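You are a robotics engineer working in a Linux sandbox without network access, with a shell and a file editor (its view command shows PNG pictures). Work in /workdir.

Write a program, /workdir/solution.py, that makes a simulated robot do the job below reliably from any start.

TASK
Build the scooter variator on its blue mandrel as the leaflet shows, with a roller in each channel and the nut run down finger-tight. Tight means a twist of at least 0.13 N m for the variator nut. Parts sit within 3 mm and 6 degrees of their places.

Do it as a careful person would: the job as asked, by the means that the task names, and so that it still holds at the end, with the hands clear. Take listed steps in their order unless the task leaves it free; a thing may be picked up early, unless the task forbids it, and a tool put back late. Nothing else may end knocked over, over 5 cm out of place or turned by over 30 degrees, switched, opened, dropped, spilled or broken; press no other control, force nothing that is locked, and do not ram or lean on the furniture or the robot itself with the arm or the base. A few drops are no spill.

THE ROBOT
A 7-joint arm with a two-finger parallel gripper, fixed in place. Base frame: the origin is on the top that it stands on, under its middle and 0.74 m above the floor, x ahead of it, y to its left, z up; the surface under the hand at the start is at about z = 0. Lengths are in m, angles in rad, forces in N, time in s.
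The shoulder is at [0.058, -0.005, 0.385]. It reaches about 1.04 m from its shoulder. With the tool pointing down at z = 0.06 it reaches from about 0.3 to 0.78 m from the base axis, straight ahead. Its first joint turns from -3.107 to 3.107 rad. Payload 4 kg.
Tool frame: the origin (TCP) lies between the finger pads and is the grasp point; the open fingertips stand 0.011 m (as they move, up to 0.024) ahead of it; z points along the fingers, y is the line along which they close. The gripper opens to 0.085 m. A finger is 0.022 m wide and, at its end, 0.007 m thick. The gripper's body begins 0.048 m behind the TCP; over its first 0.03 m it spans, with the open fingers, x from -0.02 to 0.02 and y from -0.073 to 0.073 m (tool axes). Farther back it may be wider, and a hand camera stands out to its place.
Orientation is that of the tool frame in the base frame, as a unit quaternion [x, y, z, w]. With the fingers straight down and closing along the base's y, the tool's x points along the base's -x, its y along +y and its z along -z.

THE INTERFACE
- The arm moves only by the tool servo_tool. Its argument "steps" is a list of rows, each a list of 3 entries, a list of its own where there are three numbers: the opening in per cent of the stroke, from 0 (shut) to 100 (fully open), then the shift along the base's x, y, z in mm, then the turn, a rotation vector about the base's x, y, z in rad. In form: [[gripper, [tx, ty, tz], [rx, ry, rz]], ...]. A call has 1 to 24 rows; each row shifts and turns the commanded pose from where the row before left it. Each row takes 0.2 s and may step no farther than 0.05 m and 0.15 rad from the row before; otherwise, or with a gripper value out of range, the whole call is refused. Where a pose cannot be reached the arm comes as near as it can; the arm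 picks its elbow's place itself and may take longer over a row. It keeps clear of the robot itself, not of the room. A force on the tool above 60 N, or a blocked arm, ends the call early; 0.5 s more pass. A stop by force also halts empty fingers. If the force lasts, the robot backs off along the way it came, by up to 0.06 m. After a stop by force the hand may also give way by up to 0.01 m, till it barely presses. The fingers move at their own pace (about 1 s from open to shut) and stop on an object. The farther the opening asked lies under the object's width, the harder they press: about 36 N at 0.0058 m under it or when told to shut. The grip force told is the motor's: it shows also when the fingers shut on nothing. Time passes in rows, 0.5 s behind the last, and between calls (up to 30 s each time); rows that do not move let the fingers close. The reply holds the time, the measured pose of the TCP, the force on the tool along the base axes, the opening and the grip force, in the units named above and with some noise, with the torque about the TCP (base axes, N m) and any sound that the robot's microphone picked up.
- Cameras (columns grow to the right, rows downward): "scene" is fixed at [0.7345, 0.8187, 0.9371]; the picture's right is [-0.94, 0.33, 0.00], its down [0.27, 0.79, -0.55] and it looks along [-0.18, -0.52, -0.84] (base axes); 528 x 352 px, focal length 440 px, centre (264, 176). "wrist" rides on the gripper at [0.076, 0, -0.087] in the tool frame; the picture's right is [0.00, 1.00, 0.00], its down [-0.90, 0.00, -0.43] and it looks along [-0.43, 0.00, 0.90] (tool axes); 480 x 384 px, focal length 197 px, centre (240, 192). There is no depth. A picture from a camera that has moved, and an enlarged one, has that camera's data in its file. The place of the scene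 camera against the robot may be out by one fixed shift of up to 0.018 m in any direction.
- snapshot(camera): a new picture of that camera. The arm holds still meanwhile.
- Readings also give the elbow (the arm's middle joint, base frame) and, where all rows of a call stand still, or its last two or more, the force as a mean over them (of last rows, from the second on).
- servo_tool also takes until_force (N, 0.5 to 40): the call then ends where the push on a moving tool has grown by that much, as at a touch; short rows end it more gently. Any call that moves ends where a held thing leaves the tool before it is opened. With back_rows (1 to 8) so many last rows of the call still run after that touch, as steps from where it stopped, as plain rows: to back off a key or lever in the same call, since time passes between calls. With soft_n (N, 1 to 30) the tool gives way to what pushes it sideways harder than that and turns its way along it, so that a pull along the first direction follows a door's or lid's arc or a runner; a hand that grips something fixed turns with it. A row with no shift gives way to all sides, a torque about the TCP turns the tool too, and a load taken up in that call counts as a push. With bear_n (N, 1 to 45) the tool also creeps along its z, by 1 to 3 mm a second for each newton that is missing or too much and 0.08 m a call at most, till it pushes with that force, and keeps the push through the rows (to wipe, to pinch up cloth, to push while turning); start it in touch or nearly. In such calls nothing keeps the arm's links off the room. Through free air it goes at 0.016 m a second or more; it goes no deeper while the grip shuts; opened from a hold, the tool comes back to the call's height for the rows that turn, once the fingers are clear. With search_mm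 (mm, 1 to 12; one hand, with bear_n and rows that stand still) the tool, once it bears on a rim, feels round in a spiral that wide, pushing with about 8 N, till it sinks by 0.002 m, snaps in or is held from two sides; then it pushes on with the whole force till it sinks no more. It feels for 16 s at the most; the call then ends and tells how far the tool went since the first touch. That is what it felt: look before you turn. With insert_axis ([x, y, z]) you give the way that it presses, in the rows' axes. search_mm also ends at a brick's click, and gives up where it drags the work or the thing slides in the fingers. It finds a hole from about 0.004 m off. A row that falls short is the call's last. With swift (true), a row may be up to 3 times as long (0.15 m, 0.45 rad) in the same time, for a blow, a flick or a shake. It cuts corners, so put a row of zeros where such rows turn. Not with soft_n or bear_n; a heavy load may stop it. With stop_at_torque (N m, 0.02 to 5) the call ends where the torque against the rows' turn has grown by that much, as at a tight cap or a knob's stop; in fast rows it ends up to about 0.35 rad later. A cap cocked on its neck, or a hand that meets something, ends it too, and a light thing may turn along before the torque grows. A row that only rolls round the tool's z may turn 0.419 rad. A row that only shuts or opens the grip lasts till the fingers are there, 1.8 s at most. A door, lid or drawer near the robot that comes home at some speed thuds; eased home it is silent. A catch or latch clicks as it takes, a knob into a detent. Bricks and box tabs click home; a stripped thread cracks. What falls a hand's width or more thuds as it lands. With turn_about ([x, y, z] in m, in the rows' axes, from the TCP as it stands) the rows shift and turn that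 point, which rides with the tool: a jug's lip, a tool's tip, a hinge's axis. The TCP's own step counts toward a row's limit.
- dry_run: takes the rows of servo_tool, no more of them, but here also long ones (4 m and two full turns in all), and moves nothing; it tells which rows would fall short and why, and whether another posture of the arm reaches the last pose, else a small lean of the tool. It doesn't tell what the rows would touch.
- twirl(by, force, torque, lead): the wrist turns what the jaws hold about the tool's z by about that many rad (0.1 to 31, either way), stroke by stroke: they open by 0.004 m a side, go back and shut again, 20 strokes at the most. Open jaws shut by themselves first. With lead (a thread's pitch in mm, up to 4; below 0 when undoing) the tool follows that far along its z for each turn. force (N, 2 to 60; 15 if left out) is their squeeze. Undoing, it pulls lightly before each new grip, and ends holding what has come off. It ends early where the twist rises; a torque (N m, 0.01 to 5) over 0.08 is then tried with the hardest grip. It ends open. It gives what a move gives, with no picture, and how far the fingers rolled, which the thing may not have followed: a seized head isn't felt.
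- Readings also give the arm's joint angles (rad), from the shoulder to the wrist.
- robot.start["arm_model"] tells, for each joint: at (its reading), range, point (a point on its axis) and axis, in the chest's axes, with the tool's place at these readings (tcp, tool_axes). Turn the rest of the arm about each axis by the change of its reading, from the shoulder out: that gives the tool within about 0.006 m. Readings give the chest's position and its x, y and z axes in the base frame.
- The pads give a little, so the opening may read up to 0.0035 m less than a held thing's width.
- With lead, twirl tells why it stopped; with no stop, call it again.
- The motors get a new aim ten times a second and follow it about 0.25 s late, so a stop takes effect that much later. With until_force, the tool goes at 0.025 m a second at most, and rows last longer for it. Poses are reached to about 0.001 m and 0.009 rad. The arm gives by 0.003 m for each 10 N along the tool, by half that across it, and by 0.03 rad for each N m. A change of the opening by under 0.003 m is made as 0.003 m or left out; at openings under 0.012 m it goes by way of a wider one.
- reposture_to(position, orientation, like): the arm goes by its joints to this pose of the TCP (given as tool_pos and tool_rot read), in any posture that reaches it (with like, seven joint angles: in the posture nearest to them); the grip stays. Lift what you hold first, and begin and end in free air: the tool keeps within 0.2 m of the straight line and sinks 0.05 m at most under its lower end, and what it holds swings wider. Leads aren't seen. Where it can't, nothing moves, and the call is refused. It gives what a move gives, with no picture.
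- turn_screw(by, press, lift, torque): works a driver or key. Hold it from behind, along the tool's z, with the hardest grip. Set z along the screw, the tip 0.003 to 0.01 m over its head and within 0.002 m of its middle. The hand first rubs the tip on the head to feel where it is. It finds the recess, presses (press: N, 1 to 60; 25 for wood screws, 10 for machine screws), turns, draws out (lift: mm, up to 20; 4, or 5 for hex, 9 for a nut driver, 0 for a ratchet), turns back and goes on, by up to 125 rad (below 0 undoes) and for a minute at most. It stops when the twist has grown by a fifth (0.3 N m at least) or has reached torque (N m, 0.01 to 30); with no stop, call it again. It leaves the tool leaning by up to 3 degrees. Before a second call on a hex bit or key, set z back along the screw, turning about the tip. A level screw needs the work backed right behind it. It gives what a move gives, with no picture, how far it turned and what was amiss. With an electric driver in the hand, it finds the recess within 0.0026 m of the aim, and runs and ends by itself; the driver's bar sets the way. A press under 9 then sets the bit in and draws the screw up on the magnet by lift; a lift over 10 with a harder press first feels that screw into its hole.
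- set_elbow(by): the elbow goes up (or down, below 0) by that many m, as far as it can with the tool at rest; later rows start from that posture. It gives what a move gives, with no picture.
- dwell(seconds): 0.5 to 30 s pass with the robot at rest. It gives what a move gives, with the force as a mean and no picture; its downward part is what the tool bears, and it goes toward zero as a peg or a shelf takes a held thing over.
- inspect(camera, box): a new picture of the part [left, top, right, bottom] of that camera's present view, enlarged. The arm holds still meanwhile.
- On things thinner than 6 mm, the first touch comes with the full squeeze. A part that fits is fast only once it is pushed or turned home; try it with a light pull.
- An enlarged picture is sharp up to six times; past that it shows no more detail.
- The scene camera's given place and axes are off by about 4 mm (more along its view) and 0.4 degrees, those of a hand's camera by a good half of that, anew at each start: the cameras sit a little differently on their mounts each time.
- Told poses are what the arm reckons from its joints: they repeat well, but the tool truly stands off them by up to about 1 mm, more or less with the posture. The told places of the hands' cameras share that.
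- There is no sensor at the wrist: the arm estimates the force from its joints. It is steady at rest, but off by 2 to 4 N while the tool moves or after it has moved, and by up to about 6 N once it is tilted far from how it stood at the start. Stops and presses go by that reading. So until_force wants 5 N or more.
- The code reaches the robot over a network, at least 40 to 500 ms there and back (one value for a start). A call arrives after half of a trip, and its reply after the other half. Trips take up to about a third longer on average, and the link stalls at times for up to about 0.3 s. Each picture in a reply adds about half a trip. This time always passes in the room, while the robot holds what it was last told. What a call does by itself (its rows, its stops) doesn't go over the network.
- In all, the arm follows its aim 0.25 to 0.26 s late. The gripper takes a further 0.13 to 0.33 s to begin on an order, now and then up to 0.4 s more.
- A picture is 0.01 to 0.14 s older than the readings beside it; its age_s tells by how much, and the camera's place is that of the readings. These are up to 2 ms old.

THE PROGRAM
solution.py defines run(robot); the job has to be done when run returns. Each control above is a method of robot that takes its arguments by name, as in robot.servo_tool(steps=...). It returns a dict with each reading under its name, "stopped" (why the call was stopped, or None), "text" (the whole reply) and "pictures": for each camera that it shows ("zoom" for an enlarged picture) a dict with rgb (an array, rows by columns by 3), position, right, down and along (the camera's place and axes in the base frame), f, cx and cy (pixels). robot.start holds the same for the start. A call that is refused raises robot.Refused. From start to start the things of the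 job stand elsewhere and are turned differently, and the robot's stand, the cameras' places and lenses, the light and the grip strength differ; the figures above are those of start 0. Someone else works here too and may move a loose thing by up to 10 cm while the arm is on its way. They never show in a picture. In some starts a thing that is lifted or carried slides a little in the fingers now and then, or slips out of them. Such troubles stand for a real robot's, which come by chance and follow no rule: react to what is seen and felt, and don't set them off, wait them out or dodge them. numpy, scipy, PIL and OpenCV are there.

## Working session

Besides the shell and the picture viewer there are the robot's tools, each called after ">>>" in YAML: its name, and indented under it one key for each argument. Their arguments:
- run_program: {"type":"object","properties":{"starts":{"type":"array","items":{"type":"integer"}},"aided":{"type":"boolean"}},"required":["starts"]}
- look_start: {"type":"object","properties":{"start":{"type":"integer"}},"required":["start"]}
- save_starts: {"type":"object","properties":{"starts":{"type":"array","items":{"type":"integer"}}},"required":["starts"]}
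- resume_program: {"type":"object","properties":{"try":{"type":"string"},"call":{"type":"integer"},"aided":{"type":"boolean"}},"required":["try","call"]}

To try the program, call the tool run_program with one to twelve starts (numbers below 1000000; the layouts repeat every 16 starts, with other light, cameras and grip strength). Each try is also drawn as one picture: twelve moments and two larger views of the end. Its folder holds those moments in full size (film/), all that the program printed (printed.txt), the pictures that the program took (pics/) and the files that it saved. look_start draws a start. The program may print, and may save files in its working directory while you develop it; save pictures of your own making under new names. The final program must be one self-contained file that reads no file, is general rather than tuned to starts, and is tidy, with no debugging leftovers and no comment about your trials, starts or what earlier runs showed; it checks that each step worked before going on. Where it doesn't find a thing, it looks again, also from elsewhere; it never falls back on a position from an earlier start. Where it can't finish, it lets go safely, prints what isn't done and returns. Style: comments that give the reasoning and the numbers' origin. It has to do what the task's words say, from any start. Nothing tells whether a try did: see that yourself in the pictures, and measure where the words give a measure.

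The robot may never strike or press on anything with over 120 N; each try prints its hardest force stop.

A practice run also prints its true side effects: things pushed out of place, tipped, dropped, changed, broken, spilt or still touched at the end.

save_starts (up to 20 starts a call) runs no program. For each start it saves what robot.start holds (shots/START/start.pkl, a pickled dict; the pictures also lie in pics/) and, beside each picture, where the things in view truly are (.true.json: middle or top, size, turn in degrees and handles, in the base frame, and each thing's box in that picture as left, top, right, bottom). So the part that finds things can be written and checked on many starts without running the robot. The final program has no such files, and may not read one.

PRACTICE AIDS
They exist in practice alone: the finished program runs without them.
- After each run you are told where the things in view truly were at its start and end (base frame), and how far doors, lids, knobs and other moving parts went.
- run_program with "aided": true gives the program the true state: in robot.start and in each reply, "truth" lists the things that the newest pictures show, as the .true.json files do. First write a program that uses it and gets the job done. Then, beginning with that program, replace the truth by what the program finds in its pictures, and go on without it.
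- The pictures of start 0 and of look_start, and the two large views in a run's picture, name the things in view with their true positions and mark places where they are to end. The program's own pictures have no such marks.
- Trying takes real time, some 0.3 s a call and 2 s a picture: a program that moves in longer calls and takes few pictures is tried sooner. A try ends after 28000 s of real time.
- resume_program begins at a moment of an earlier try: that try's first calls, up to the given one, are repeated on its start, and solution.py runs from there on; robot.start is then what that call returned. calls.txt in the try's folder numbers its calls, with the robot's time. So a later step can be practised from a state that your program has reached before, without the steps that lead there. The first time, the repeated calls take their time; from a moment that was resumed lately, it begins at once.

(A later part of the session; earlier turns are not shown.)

```bash
cd /workdir && cat src/60_grips.py && sed -n 1,260p src/70_job.py
```

```text
# ---------------------------------------------------------------------------------------------
# How the parts lie and how they are held
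# ---------------------------------------------------------------------------------------------

ON_SIDE = turn([0, np.pi / 2, 0])
UPSIDE_DOWN = turn([np.pi, 0, 0])
REST_HEIGHT = 0.014

# How high over a part's underside the fingers end, best first (mm): as deep as the part and its
# seat allow, so that it can slide a little and still be held. The large parts are wider than
# the jaws and are held by their hubs; shim and washer stand out over their rails.
FINGER_FLOORS = {DOG: (1, 4), FINNED: (21.2,), SHIM: (-6.5, -3), BOSS: (12,), SLIDING: (22.4,),
                 ROLLER: (1.5, 5), RAMP: (7.5,), GUIDE: (9,), COLLAR: (2, 5), WASHER: (-6.5, -3),
                 NUT: (4,)}
GRIP_WIDTHS = {DOG: 45.4, FINNED: 30.2, SHIM: 30.2, BOSS: 24, SLIDING: 36.2, ROLLER: 20,
               RAMP: 30.2, GUIDE: 18, COLLAR: 26, WASHER: 28.2, NUT: 22}


def stances(part):
    """The ways in which the part can lie, the usual one first."""
    on_flange = turn([0, 103 * DEG, 0])
    attitudes = {ROLLER: [ON_SIDE, np.eye(3)], BOSS: [np.eye(3), ON_SIDE],
                 COLLAR: [np.eye(3), ON_SIDE],
                 NUT: [np.eye(3), UPSIDE_DOWN, on_flange, on_flange @ turn(30 * DEG * UP)],
                 GUIDE: [np.eye(3), UPSIDE_DOWN, ON_SIDE, ON_SIDE.T, turn([np.pi / 2, 0, 0]),
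                         turn([-np.pi / 2, 0, 0])]}
    poses = [part.stance(R) for R in attitudes.get(part, [np.eye(3)])]
    return [upright(REST_HEIGHT * UP), *poses] if part in (SHIM, WASHER) else poses


def righted(part, pose):
    """Rings and the dog are the same either way up: the description whose z points upward."""
    if part in (DOG, SHIM, BOSS, COLLAR, WASHER, ROLLER) and pose.R[2, 2] < 0:
        return pose @ Pose(2 * part.middle, UPSIDE_DOWN)
    return pose


def quarter_turns(part, pose):
    """How many quarter turns the part lacks to lie as it is built in."""
    turns = int(round(righted(part, pose).lean / (np.pi / 2)))
    return 1 - turns if part is ROLLER else turns


def slant_of(part, pose):
    """The turn by which a part that lies face up is out of level, if by over 3 degrees."""
    pose = righted(part, pose)
    return np.cross(UP, pose.R[:, 2]) * (3 * DEG < pose.lean < 45 * DEG)


def closing_lines(part, pose):
    """The level directions along which the jaws can close on the part, each with its width."""
    width = 2 * part.radius if part is NUT and pose.lean > 1 else GRIP_WIDTHS[part] * MM
    if part is GUIDE:
        lines = [(pose.R[:, 1], width), (pose.R[:, 0], 0.014)]
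    elif abs(pose.R[2, 2]) > 0.7:
        lines = [(heading(pose.yaw + angle), width)
                 for angle in np.arange(0, np.pi - 0.01, part.period if part in (DOG, NUT) else 15 * DEG)]
    else:
        lines = [(np.cross(UP, pose.R[:, 2]), width)]
        lines += [(pose.R[:, 2], part.height)] if part is ROLLER else []
    return [(bearing(line), width) for line, width in lines if abs(line[2]) < 0.5]


def fingertips_at(point, yaw, tilt, width):
    """The tool pose that has the middle of the fingertips at the point."""
    R = tool_axes(yaw, tilt)
    return Pose(point - tip_z(width) * R[:, 2], R)


def pinch(fit, yaw, tilt, width, floor, reach=np.inf):
    """The tool pose whose pads end at height floor and cover the part's middle. Tilted pads touch
    it near their lowest corner; their other corner goes at most reach beyond the middle."""
    sine, cosine = abs(np.sin(tilt)), np.cos(tilt)
    inset = min(PAD_HALF_WIDTH * cosine, 0.0013 * cosine / max(sine, 1e-6))
    ahead = min(2 * PAD_HALF_WIDTH * cosine - inset, reach) - PAD_HALF_WIDTH * cosine
    tips = fit.middle + np.sign(tilt) * ahead * heading(yaw)
    return fingertips_at(np.array([*tips[:2], floor + PAD_HALF_WIDTH * sine]), yaw, tilt, width)


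class Grip:
    """A way to take a part: the tool's pose, the part's width there, and the turn about the
    closing line that is to follow before it is set down again (None if it is built in as held).
    A part that is taken askew turns between the jaws, down to its least width."""

    def __init__(self, tool, width, cost, turn_over=None, least=None):
        self.tool, self.width, self.cost, self.turn_over = tool, width, cost, turn_over
        self.opening, self.way_out, self.least = width + 0.012, None, least or width


def grips(fit):
    """All grips on the part where it lies, with a cost for being less sure than the best."""
    part, slant = fit.part, slant_of(fit.part, fit.pose)
    pose = righted(part, fit.pose).turned(-slant, fit.middle)
    outline = pose.apply(part.corners)
    bottom, lacking = outline[:, 2].min(), quarter_turns(part, pose)
    tilts, lines = np.arange(-40, 61, 5) * DEG, closing_lines(part, pose)
    for (line, width), side, tilt in itertools.product(lines, (1, -1), tilts):
        yaw = line + side * np.pi / 2
        proper = np.isclose(width, part.height if part is ROLLER else GRIP_WIDTHS[part] * MM)
        if lacking == 0 and proper and part is ROLLER:
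            # Its middle lies on the tool's axis, so that any tilt will do for the channel.
            for cost, depth in enumerate((0.004, 0.0015)):
                tips = fit.middle + depth * tool_axes(yaw, tilt)[:, 2]
                yield Grip(fingertips_at(tips, yaw, tilt, width), width, 0.4 * cost)
        elif lacking == 0 and proper:
            for cost, floor in enumerate(FINGER_FLOORS[part]):
                tool = pinch(fit, yaw, tilt, width, max(bottom + floor * MM, 0.0004))
                yield Grip(tool.turned(slant, fit.middle), width, 0.4 * cost)
        elif lacking and not -29 * DEG < tilt < 44 * DEG:
            # A quarter turn later the camera has to be clear of the bench, too.
            # The side that the fingers point to comes to lie below.
            ahead = np.sign(tilt) * heading(yaw)
            if quarter_turns(part, pose.turned(np.cross(UP, ahead) * np.pi / 2, fit.middle)) < lacking:
                reach = ((outline - fit.middle) @ ahead).max() - 0.002
                tool = pinch(fit, yaw, tilt, width, bottom + 0.002, reach)
                yield Grip(tool, width, 0.0, -np.sign(tilt) * np.pi / 2)
    if part not in (ROLLER, GUIDE, NUT, COLLAR, BOSS, DOG):
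        return
    # Out of a tight spot, a small part can be taken in any way and set down where there is room.
    least = min(width for _, width in lines)
    for yaw in lines[0][0] + np.arange(0, 360, 15) * DEG:
        width = np.ptp(outline @ heading(yaw + np.pi / 2))
        askew = min(abs(wrap(yaw + np.pi / 2 - line, np.pi)) for line, _ in lines)
        for tilt, floor, (cost, reach) in itertools.product(tilts, (0.001, 0.004), enumerate((0.011, 0.006))):
            tool = pinch(fit, yaw, tilt, width, bottom + floor, reach)
            yield Grip(tool, width, askew + cost + 100 * floor, 0.0, least)


# ---------------------------------------------------------------------------------------------
# Getting about, looking, taking and putting down
# ---------------------------------------------------------------------------------------------

TRAVEL_HEIGHTS = (0.23, 0.31, 0.4)   # of the TCP: over the shaft, or if need be over a leaflet
CARRY = 0.062            # under a carried part; the tallest loose one is 42 mm high
CARRY_STEP = 0.012       # per row, or 0.06 m/s
STACK = 0.061            # the radius of the built variator, with 3 mm to spare
HOVER = 0.045            # the last look at a part is taken from so far over the grip
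TOUCH = 7.0              # N; the force estimate wanders by up to 4 N in a move
DETOUR = 4.0             # the cost of setting a part down and taking it anew
SURE = 0.5               # the share of its edges that a part has to show
ON_BENCH = (0.01, 0.01, 0.0004, 0.004, 0.004, 0.3)      # spreads of a fit: x, y, z and turns
ASLANT = (0.01, 0.01, 0.001, 0.1, 0.1, 0.3)
IN_HAND = (0.003, 0.003, 0.002, 0.05, 0.05, 0.05)


class Hand:
    """The arm and its camera, with what is known of the bench."""

    def __init__(self, robot):
        self.arm = Arm(robot)
        self.eye, self.bench = Eye(self.arm), Bench()
        self.mandrel = None
        self.built = []          # (part, pose) of all that sits on the mandrel
        self.held = None         # a Fit in the tool frame
        self.grip = None
        self.balked = []         # tool poses of grips that came to nothing
        self.left_at = None      # where the part that is wanted was last let go of or lost

    def pose_of(self, part):
        return next((pose for other, pose in self.built if other is part), None)

    def outward(self, point):
        """The level direction from the shaft to a point at or under the rim of what is built
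        on it; None for any other point."""
        near = self.pose_of(FINNED) and flat_distance(point, self.mandrel.p) < STACK + 0.025
        return heading(bearing(point - self.mandrel.p)) if near else None

    def fixed(self):
        return [(MANDREL, self.mandrel), *self.built] if self.mandrel else []

    def bodies(self):
        """The mandrel and what is built on it, as convex bodies with 3 mm to spare."""
        if not self.mandrel:
            return []
        plate = self.mandrel.apply(box_corners((-0.064, -0.047, 0), (0.064, 0.047, 0.012)))
        stack = [pose.apply(drum(np.zeros(3), part.radius + 0.003, part.height))
                 for part, pose in self.built]
        return [plate, drum(self.mandrel.p, 0.011, 0.15), *stack]

    def obstacles(self, spare=None, under=False):
        """What the hand has to clear on its way down to the bench, but for the part spared.
        under leaves free the room below the stack, for a hand that comes from the side."""
        things = [(MANDREL, self.mandrel)] if self.mandrel else []
        things += [(cylinder(part.radius, pose.p[2] + part.height, pose.p[2] if under else -0.1),
                    upright(pose.p * [1, 1, 0]))
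                   for part, pose in self.built if part not in (ROLLER, GUIDE)]
        for sighting in self.bench.sightings:
            if not spare or flat_distance(sighting.p, spare.middle) > spare.part.radius + 0.004:
                radius = sighting.kind.radius + (0.002 if sighting.kind is ROLLER else 0)
                things.append((cylinder(radius, sighting.height), upright(sighting.p * [1, 1, 0])))
        return things

    def crowding(self, tool, width, things):
        """0 where the hand has ample room, more where it has less, infinite where it would touch."""
        points = tool.apply(hand_points(width))
        if points[:, 2].min() < 0 or self.arm.posture(tool) is None:
            return np.inf
        gap, cost = 1.0, 0.0
        if self.bench.gaps:
            gap = self.bench.gap(points) - 0.002
            if gap <= 0:
                gap, cost = self.bench.gap(points, leaning=True) - 0.002, 3.0
        for part, pose in things:
            near = points[points[:, 2] < pose.p[2] + part.height + 0.012]
            if gap > 0 and len(near) and flat_distance(tool.p, pose.p) < 0.4:
                gap = min(gap, part.distance(pose.local(near)).min() - 0.0005)
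        return cost + 2 * max(1 - gap / 0.012, 0) ** 2 if gap > 0 else np.inf

    def awkwardness(self, tool):
        """A small cost for postures far from the plain one."""
        yaw, tilt = tool_angles(tool.R)
        return 0.3 * (wrap(yaw - self.arm.polar(tool.p)[1]) / np.pi) ** 2

    def within_reach(self, tool):
        above = self.arm.overhead(tool, TRAVEL_HEIGHTS[0])
        return bool(above) and self.arm.posture(tool) is not None and self.arm.reaches(tool)

    def bulk(self):
        """Points on the hand and on what it holds, in the tool frame."""
        load = [self.held.pose.apply(self.held.part.corners)] if self.held else []
        return np.vstack([hand_points(self.arm.width), *load])

    def passes(self, tool):
        """Whether the hand and what it holds are over the loose parts and clear of all else."""
        points = tool.apply(self.bulk())
        low = points[points[:, 2] < MANDREL.height + 0.015]
        return (points[:, 2].min() > CARRY - 0.012
                and (not self.bench.gaps or self.bench.gap(points, leaning=True) > 0.01)
                and all((part.distance(pose.local(low)) > 0.015).all() for part, pose in self.fixed()))

    def can_swing(self, tool):
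        joints = self.arm.posture(tool)
        return joints is not None and all(map(self.passes, self.arm.way_to(joints)))

    def carry(self, goal):
        """Takes the held part as far toward the goal as it can low and slowly, so that it won't
        fall hard or roll far if it slips. Returns whether it has come over the goal."""
        height = CARRY - min((self.bulk() @ pose.R[2]).min() for pose in (self.arm.aim, goal))
        if self.arm.aim.p[2] > height + 0.05:
            return False
        self.rise(height)
        stops, way = [self.arm.aim], (goal.p - self.arm.aim.p) * [1, 1, 0]
        count, last = int(np.linalg.norm(way) / CARRY_STEP) + 1, self.arm.posture(self.arm.aim)
        for _ in range(count):
            tool = stops[-1].shifted(way / count)
            joints = self.arm.posture(tool)
            # Joints that would have to jump are near the wrist's singular pose.
            if last is None or joints is None or np.abs(joints - last).max() > 0.15 or not self.passes(tool):
                del stops[max(len(stops) - 3, 1):]       # leaves room to turn the hand
                break
            stops, last = [*stops, tool], joints
        if len(stops) > 1:
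            self.go(stops[-1], step=CARRY_STEP)
        turned = Pose(stops[-1].p, goal.R)
        if not self.can_swing(turned):
            return False
        self.arrive(self.arm.swing(turned), turned)
        return len(stops) > count

    def travel(self, goal):
        """Straight up, across by the joints and straight down to the goal."""
        if self.held and self.carry(goal):
            return self.go(goal)
        above = None
        for height in TRAVEL_HEIGHTS:
            above = self.arm.overhead(goal, height) or above
            if not above:
                raise Setback("the place is out of reach")
            self.rise(height)
            if self.can_swing(above):
                break
        self.arrive(self.arm.swing(above), above)
        if np.linalg.norm(above.p - goal.p) > 0.001:
            self.go(goal)

    def rise(self, height, step=0.03):
        tool = self.arm.aim
        if tool.p[2] < height - 0.005:
            self.go(self.arm.overhead(tool, height) or tool.shifted(UP * (height - tool.p[2])),
                    step=step)

    def go(self, goal, step=0.03):
        self.arrive(self.arm.move(goal, step=step), goal)

    def arrive(self, stopped, goal):
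        log('  go t', self.arm.reading['time'], 'miss', (self.arm.tool.p - goal.p) / MM, Rotation.from_matrix((self.arm.tool.inverse() @ goal).R).magnitude() / DEG, 'j', self.arm.joints, 'z', goal.p[2], stopped or '')  # dbg
        if self.held and not self.holding():
            raise Setback("it slipped out")
        if stopped:
            raise Setback(stopped)

    def lower(self, goal, force=TOUCH):
        """Moves gently toward the goal till something is touched. Returns the height left."""
        stopped = self.arm.move(goal, step=0.005, until_force=force)  # dbg
        log('  lower', (stopped or '')[:60], 'miss', (self.arm.tool.p - goal.p) / MM, self.arm.reading['ft_force'])  # dbg
        #: self.arm.move(goal, step=0.005, until_force=force)
        self.arrive(None, goal)
        return self.arm.tool.p[2] - goal.p[2]

    def holding(self):
        """The pads give by up to 3.5 mm; empty jaws go on shutting."""
        return self.arm.width > self.grip.width - 0.004

    def view(self, point, slant, distance, side=0.0):
        """Brings the camera to see the point from that distance, about so far from the vertical,
        and if it can from that side (0 is the robot's)."""
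        azimuth, things = self.arm.polar(point)[1], self.obstacles()
        options = []
        for swing, tilt, off in itertools.product(range(-135, 136, 45), range(-25, 46, 10), (0, 14, 28)):
            R = tool_axes(azimuth + swing * DEG, tilt * DEG)
            angle = (tilt + off) * DEG - CAMERA_DIP
            along = np.sin(angle) * heading(azimuth + swing * DEG) - np.cos(angle) * UP
            wanted = np.sin(slant) * heading(azimuth + side) - np.cos(slant) * UP
            cost = 5 * np.linalg.norm(along - wanted) + abs(swing) / 200 + abs(tilt - 10) / 100 + off / 100
            options.append((cost, Pose(point - distance * along - R @ CAMERA_AT, R)))
        for _, tool in sorted(options, key=lambda option: option[0]):
            if self.crowding(tool, self.arm.width, things) < 0.01 and self.within_reach(tool):
                return self.travel(tool)
        raise Setback("there is no room to look at it")

    def glance(self):
        picture = self.eye.wide()
        self.bench.sight(picture, self.bodies())
        return picture

    def sweep(self, azimuth, spread, twist=0.0):
        """Takes overlapping pictures from 0.52 m up, in three arcs about the robot."""
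        pictures = []
        for ring, (radius, tilt, step) in enumerate(((0.33, 0, 32), (0.47, 11, 22), (0.61, 24, 17))):
            count = int(spread * (1 - 0.2 * ring) / (step * DEG) + 0.5)
            for k in range(-count, count + 1)[::1 - 2 * (ring % 2)]:
                at = azimuth + k * step * DEG + twist / 3
                R = tool_axes(at + twist, tilt * DEG)
                tool = Pose(self.arm.at_polar(radius, at, 0.52) - R @ CAMERA_AT, R)
                if self.within_reach(tool):
                    with suppress(Setback):      # a picture from short of the aim will do as well
                        self.travel(tool)
                    pictures.append(self.glance())
        return pictures

    def look_round_mandrel(self):
        """What lies close to the stack is hidden by it from most sides."""
        for side in (0, 1.3, 2.6, -2.6, -1.3):
            with suppress(Setback):
                self.view(self.mandrel.p + 0.03 * UP, 25 * DEG, 0.36, side)
                self.glance()

    def measure(self, picture, part, near):
        """Fits the part, lying in any of its ways, within 16 mm of a point."""
        fits = [Fit(part, upright(near))]
        for rank, stance in enumerate(stances(part)):
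            seen_at = picture.on_plane(picture.project(near), stance.apply(part.middle)[2])
            start = stance.shifted(seen_at * [1, 1, 0])
            if MANDREL.distance(self.mandrel.local([*seen_at[:2], 0.004])[None]) < 0:
                start = start.shifted(PLATE_TOP * UP)
            guesses = spun(part, start, None if abs(stance.R[2, 2]) > 0.7 else part.period or np.pi)
            for guess in search(picture, part, guesses, 0.016, self.fixed()):
                fit = refine([picture], part, guess, ON_BENCH, self.fixed())
                fit.worth -= 0.1 * abs(fit.worth) * (rank > 0)
                fits.append(fit)
        level = best_fit(fits)
        if part in (DOG, FINNED, SLIDING, RAMP, SHIM, WASHER) and level.share < 0.85:
            # A disc that has fallen may lean on whatever it fell on.
            guesses = [part.stance(turn(heading(side) * lean * DEG) @ level.pose.R)
                       .shifted(level.middle * [1, 1, 0])
                       for side in np.arange(0, 360, 45) * DEG for lean in (6, 12, 19)]
            for guess in search(picture, part, guesses, 0.012, self.fixed()):
                fit = refine([picture], part, guess, ASLANT, self.fixed())
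                fit.worth -= 0.15 * abs(fit.worth)
                fits += [fit] * (fit.pose.lean > 3 * DEG)
        return best_fit(fits)

    def examine(self, part, sighting, side):
        """Looks closely at a sighting. Returns the part's fit and the picture if that is it."""
        slant, outward = 15 * DEG, self.outward(sighting.p)
        if outward is not None:
            slant, side = 30 * DEG, bearing(-outward) - self.arm.polar(sighting.p)[1] + wrap(side) / 4
        self.view(sighting.p, slant, 0.33, side)
        self.glance()
        if sighting not in self.bench.sightings:
            return None
        picture = self.eye.close(sighting.p, part.radius + 0.03)
        fit = self.measure(picture, part, sighting.p)
        rivals = [self.measure(picture, other, sighting.p) for other in LOOKS if other is not part
                  and misfit(other, sighting.features) < misfit(part, sighting.features) + 8]
        dbg('find', picture, fit, self.fixed(), fit.worth / part.spacing / len(part.points), [(r.part.name, round(float(r.share), 2)) for r in rivals])  # dbg
```

```bash
cd /workdir && sed -n 260,460p src/70_job.py
```

```text
        dbg('find', picture, fit, self.fixed(), fit.worth / part.spacing / len(part.points), [(r.part.name, round(float(r.share), 2)) for r in rivals])  # dbg
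        # A few edges that peep out from behind the stack prove nothing.
        enough = fit.worth > 0.06 * part.spacing * len(part.points)
        # The other kits, which have like parts, begin about 0.4 m from the mandrel.
        far = flat_distance(fit.middle, self.mandrel.p)
        if self.left_at is not None:
            far = min(far, 0.3 + flat_distance(fit.middle, self.left_at))
        sure = fit.share > np.interp(far, [0.3, 0.5], [0.58, 0.75])
        # From above, glare bleaches the polished shim.
        coloured = part is SHIM or self.bench.hue_share(picture, fit, self.fixed()) > 0.3
        log('  hue', self.bench.hue_share(picture, fit, self.fixed()))  # dbg
        if enough and sure and coloured and best_fit([fit, *rivals]) is fit:
            return fit, picture
        return None

    def find(self, part):
        """Returns the part's sighting, its fit and the picture that this came from."""
        for round_ in range(4):
            tried, near = [], self.mandrel.p if self.left_at is None else self.left_at
            while len(tried) < 4 + 2 * round_:
                sighting = next((s for s in self.bench.candidates(part, near) if s not in tried), None)
                if not sighting:
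                    break
                tried.append(sighting)
                with suppress(Setback):
                    found = self.examine(part, sighting, 2.0 * (round_ + sighting.setbacks))
                    if found:
                        self.bench.claim(found[0])
                        return sighting, *found
                sighting.setbacks += 1
            self.look_round_mandrel()
            self.sweep(self.arm.polar(self.mandrel.p)[1], (55 + 15 * round_) * DEG, (-1) ** round_ * 0.5)
        raise GiveUp(f"no {part.name} was found")

    def choose_grip(self, fit, further, rest=()):
        """The best grip that has room. further gives the cost of building the part in from a
        grip; where that can't be done, the grip only serves to set the part down elsewhere."""
        outward, ways, rated = self.outward(fit.middle), [], []
        if outward is None or flat_distance(fit.middle, self.mandrel.p) > STACK + fit.part.radius:
            ways.append((HOVER * UP, [0], [*self.obstacles(fit), *rest]))
        if outward is not None:      # from under the stack's rim the way leads out sideways
            ways.append((0.04 * outward + 0.03 * UP, np.linspace(0, 1, 5),
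                         [*self.obstacles(fit, under=True), *rest]))
        for grip in sorted(grips(fit), key=self.plain_cost):
            cost, crowding = self.plain_cost(grip), np.inf
            if len(rated) >= 6 and cost > rated[5][0]:
                break
            if self.crowding(grip.tool, grip.width, ways[-1][2]) == np.inf:
                continue
            for (way, stations, things), play in itertools.product(ways, (0.012, 0.006)):
                tight = 0.5 * (play < 0.01) + max(
                    self.crowding(grip.tool.shifted(way * k), grip.width + play, things)
                    for k in stations)
                if tight < crowding:
                    crowding, grip.opening, grip.way_out = tight, grip.width + play, way
            if crowding == np.inf:
                continue
            if grip.turn_over is None:
                onward = further(grip)
                if onward == np.inf:
                    grip.turn_over, onward = 0.0, DETOUR
                cost += onward
            rated = sorted([*rated, (cost + crowding, grip)], key=lambda pair: pair[0])
        for cost, grip in rated:
            if self.within_reach(grip.tool):
                log('  grip', 'cost', cost, 'yaw/tilt', wrap(tool_angles(grip.tool.R)[0] - self.arm.polar(grip.tool.p)[1]) / DEG, tool_angles(grip.tool.R)[1] / DEG, 'open', grip.opening, 'turn', grip.turn_over, 'r', self.arm.polar(grip.tool.p)[0])  # dbg
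                return grip
            self.balked.append(grip.tool)
        return None

    def plain_cost(self, grip):
        tilt = tool_angles(grip.tool.R)[1]
        cost = grip.cost + self.awkwardness(grip.tool)
        cost += 3 * sum(flat_distance(tool.p, grip.tool.p) < 0.015
                        and np.linalg.norm(tool.R - grip.tool.R) < 0.4 for tool in self.balked)
        if grip.turn_over:
            return cost + abs(abs(tilt) - 45 * DEG)
        return cost + (tilt / (30 * DEG)) ** 2 + DETOUR * (grip.turn_over is not None)

    def look_closer(self, fit):
        """From just over the part, its size also tells whether it lies on a rack, 5 to 8 mm up."""
        part = fit.part
        picture = self.eye.close(fit.middle, part.radius + 0.015)

        def fits(lift, spread):
            guesses = search(picture, part, [fit.pose.shifted(lift * UP)], 0.006, self.fixed(), keep=2)
            return [refine([picture], part, guess, spread, self.fixed()) for guess in guesses]

        raised = [new for new in fits(0.006, ASLANT) if new.middle[2] > fit.middle[2] + 0.004]
        again = best_fit(fits(0, ASLANT if slant_of(part, fit.pose).any() else ON_BENCH) + raised)
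        dbg('hover', picture, again, self.fixed(), again and (again.middle - fit.middle) / MM)  # dbg
        if not again or again.share < 0.6:
            raise Setback("it isn't where it was")
        return again

    def take(self, fit, grip):
        """Looks again from just over the part, grips it and lifts it."""
        part = fit.part
        self.balked.append(grip.tool)        # till it has worked
        self.arm.set_width(grip.opening)
        self.travel(grip.tool.shifted(grip.way_out))
        again = self.look_closer(fit)
        change = again.pose @ fit.pose.inverse()
        if part.period == 0 and abs(fit.pose.R[2, 2]) > 0.7:
            tool = grip.tool.shifted(again.middle - fit.middle)
        else:
            tool = grip.tool.turned(change.yaw * UP, fit.middle).shifted(again.middle - fit.middle)
        self.go(tool.shifted(0.6 * grip.way_out))
        # The tips advance as they close; 0.7 mm more lets them just brush what lies below.
        if self.lower(tool.shifted(-0.0007 * UP)) > 0.002:
            raise Setback("the fingers met something")
        self.grip = grip
        self.arm.set_width(0.0)
        log('  closed', self.arm.width / MM, 'for', grip.width / MM, self.arm.reading['grip_force'])  # dbg
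        if not grip.least - 0.004 < self.arm.width < grip.width + 0.0015:
            raise Setback("the fingers didn't close on it")
        if grip.least < grip.width:
            grip.width = self.arm.width
        self.balked.pop()
        self.bench.forget(again.middle, part.radius + 0.004)
        pose = self.arm.tool.inverse() @ righted(part, again.pose)
        self.held = Fit(part, pose.shifted([0, -pose.apply(part.middle)[1], 0]))
        lifted = self.arm.aim.shifted(grip.way_out)
        self.go(self.arm.overhead(lifted, 0.0) or lifted, step=0.012)

    def look_in_hand(self):
        """Measures how the part sits between the fingers, where it may have slid or swung."""
        part, tool = self.held.part, self.arm.tool
        expected = tool @ self.held.pose
        middle, across = expected.apply(part.middle), tool.R[:, 1]
        picture = self.eye.close(middle, part.radius + 0.01)
        slid = [expected.shifted(-UP * depth * MM) for depth in range(-4, 15)]
        guesses = [expected, *search(picture, part, slid, 0.0008, self.fixed()),
                   *search(picture, part, [expected], 0.006, self.fixed(), keep=2)]
        fit = None
        for then in (lambda pose: [pose.turned(across * angle * DEG, tool.apply(0.02 * UP))
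                                   for angle in range(-18, 19, 3)], partial(spun, part), None):
            fits = [refine([picture], part, guess, IN_HAND, self.fixed()) for guess in guesses]
            # Whatever else it does, it stays midway between the jaws.
            fit = best_fit([fit for fit in fits if abs((fit.middle - tool.p) @ across) < 0.0014] + [fit] * bool(fit))
            if then:
                guesses = search(picture, part, then(fit.pose if fit else expected), 0.002, self.fixed(), keep=2)
        if not fit or fit.share < 0.35:
            dbg('hand', picture, best_fit(fits), self.fixed(), 'FAILED')  # dbg
            raise Setback("it can't be made out in the fingers")
        # One picture tells distance only by size, good to 0.15 mm of the radius. So along the
        # line of sight, what was known before counts too; the height only if it hasn't slid.
        sight, moved = fit.middle - picture.camera.p, fit.middle - middle
        has_slid = abs(np.cross(unit(sight), moved) @ across) > 0.0012
        pull = sight / np.array([0.0007, 0.0007, 0.005 if has_slid else 0.0003]) ** 2
        pose = fit.pose.shifted(-sight * (pull @ moved) / (pull @ sight + (part.radius / 0.00015) ** 2))
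        change = picture.tool.inverse() @ pose
        dbg('hand', picture, fit, self.fixed(), (change.apply(part.middle) - self.held.middle) / MM, Rotation.from_matrix(change.R @ self.held.pose.R.T).as_rotvec() / DEG, 'SLID' * bool(has_slid))  # dbg
        self.held = Fit(part, change)
        return picture

    def let_go(self):
        self.arm.set_width(self.grip.width + 0.004)
        self.held = None

    def clear_places(self, tilt):
        """Tool poses of that tilt for setting the held part on the bench, roomy and near ones first."""
        part, held, things, spots = self.held.part, self.held.pose, self.obstacles(), []
        azimuth = self.arm.polar(self.mandrel.p)[1]
        for radius, swing in itertools.product(np.arange(0.32, 0.66, 0.03), np.arange(-0.9, 0.9, 0.06)):
            spot = self.arm.at_polar(radius, azimuth + swing, 0.005)
            # Tall things stand off farther, since the hand is wider than its fingers.
            room = min(self.bench.gap(spot[None]), self.bench.gap(spot[None] + 0.07 * UP) - 0.07,
                       flat_distance(spot, self.mandrel.p) - 0.11,
                       *(other.distance(pose.local(spot[None]))[0] for other, pose in things))
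            if room > part.radius + 0.01:
                far = sum(flat_distance(spot, to) for to in (self.mandrel.p, self.arm.aim.p))
                spots.append((min(room - part.radius, 0.05) - 0.05 * (far + abs(radius - 0.5)), spot))
        for _, spot in sorted(spots, key=lambda option: -option[0]):
            for swing in (0, np.pi / 2, -np.pi / 2):
                R = tool_axes(self.arm.polar(spot)[1] + swing, tilt)
                # Whichever is lower, the part or the fingertips, comes down on the bench.
                points = np.vstack([held.apply(part.corners), hand_points(self.grip.width)])
                tool = Pose([*(spot - R @ self.held.middle)[:2], -(points @ R[2]).min()], R)
                if (self.crowding(tool.shifted(0.001 * UP), self.grip.width + 0.005, things) < 1
                        and self.within_reach(tool)):
                    yield tool

    def put_aside(self):
        """Sets the held part down where there is room all round, turned over if its grip says
        so. Failing that, it goes back to where it came from."""
        part, tilt = self.held.part, tool_angles(self.grip.tool.R)[1] + (self.grip.turn_over or 0)
        tool, way_out = next(self.clear_places(tilt), None), HOVER * UP
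        if not tool:
            tool, way_out = self.grip.tool, self.grip.way_out
            self.balked.append(tool)
        log('  aside', tool.p, tool_angles(tool.R)[1] / DEG)  # dbg
        self.travel(tool.shifted(way_out))
        self.lower(tool.shifted(-0.002 * UP))
        self.left_at = (self.arm.tool @ self.held.pose).apply(part.middle)
        self.bench.add(Sighting(self.left_at, np.array(LOOKS[part][:4]), 1.0))
        self.let_go()
        self.go(tool.shifted(way_out), step=0.012)
```

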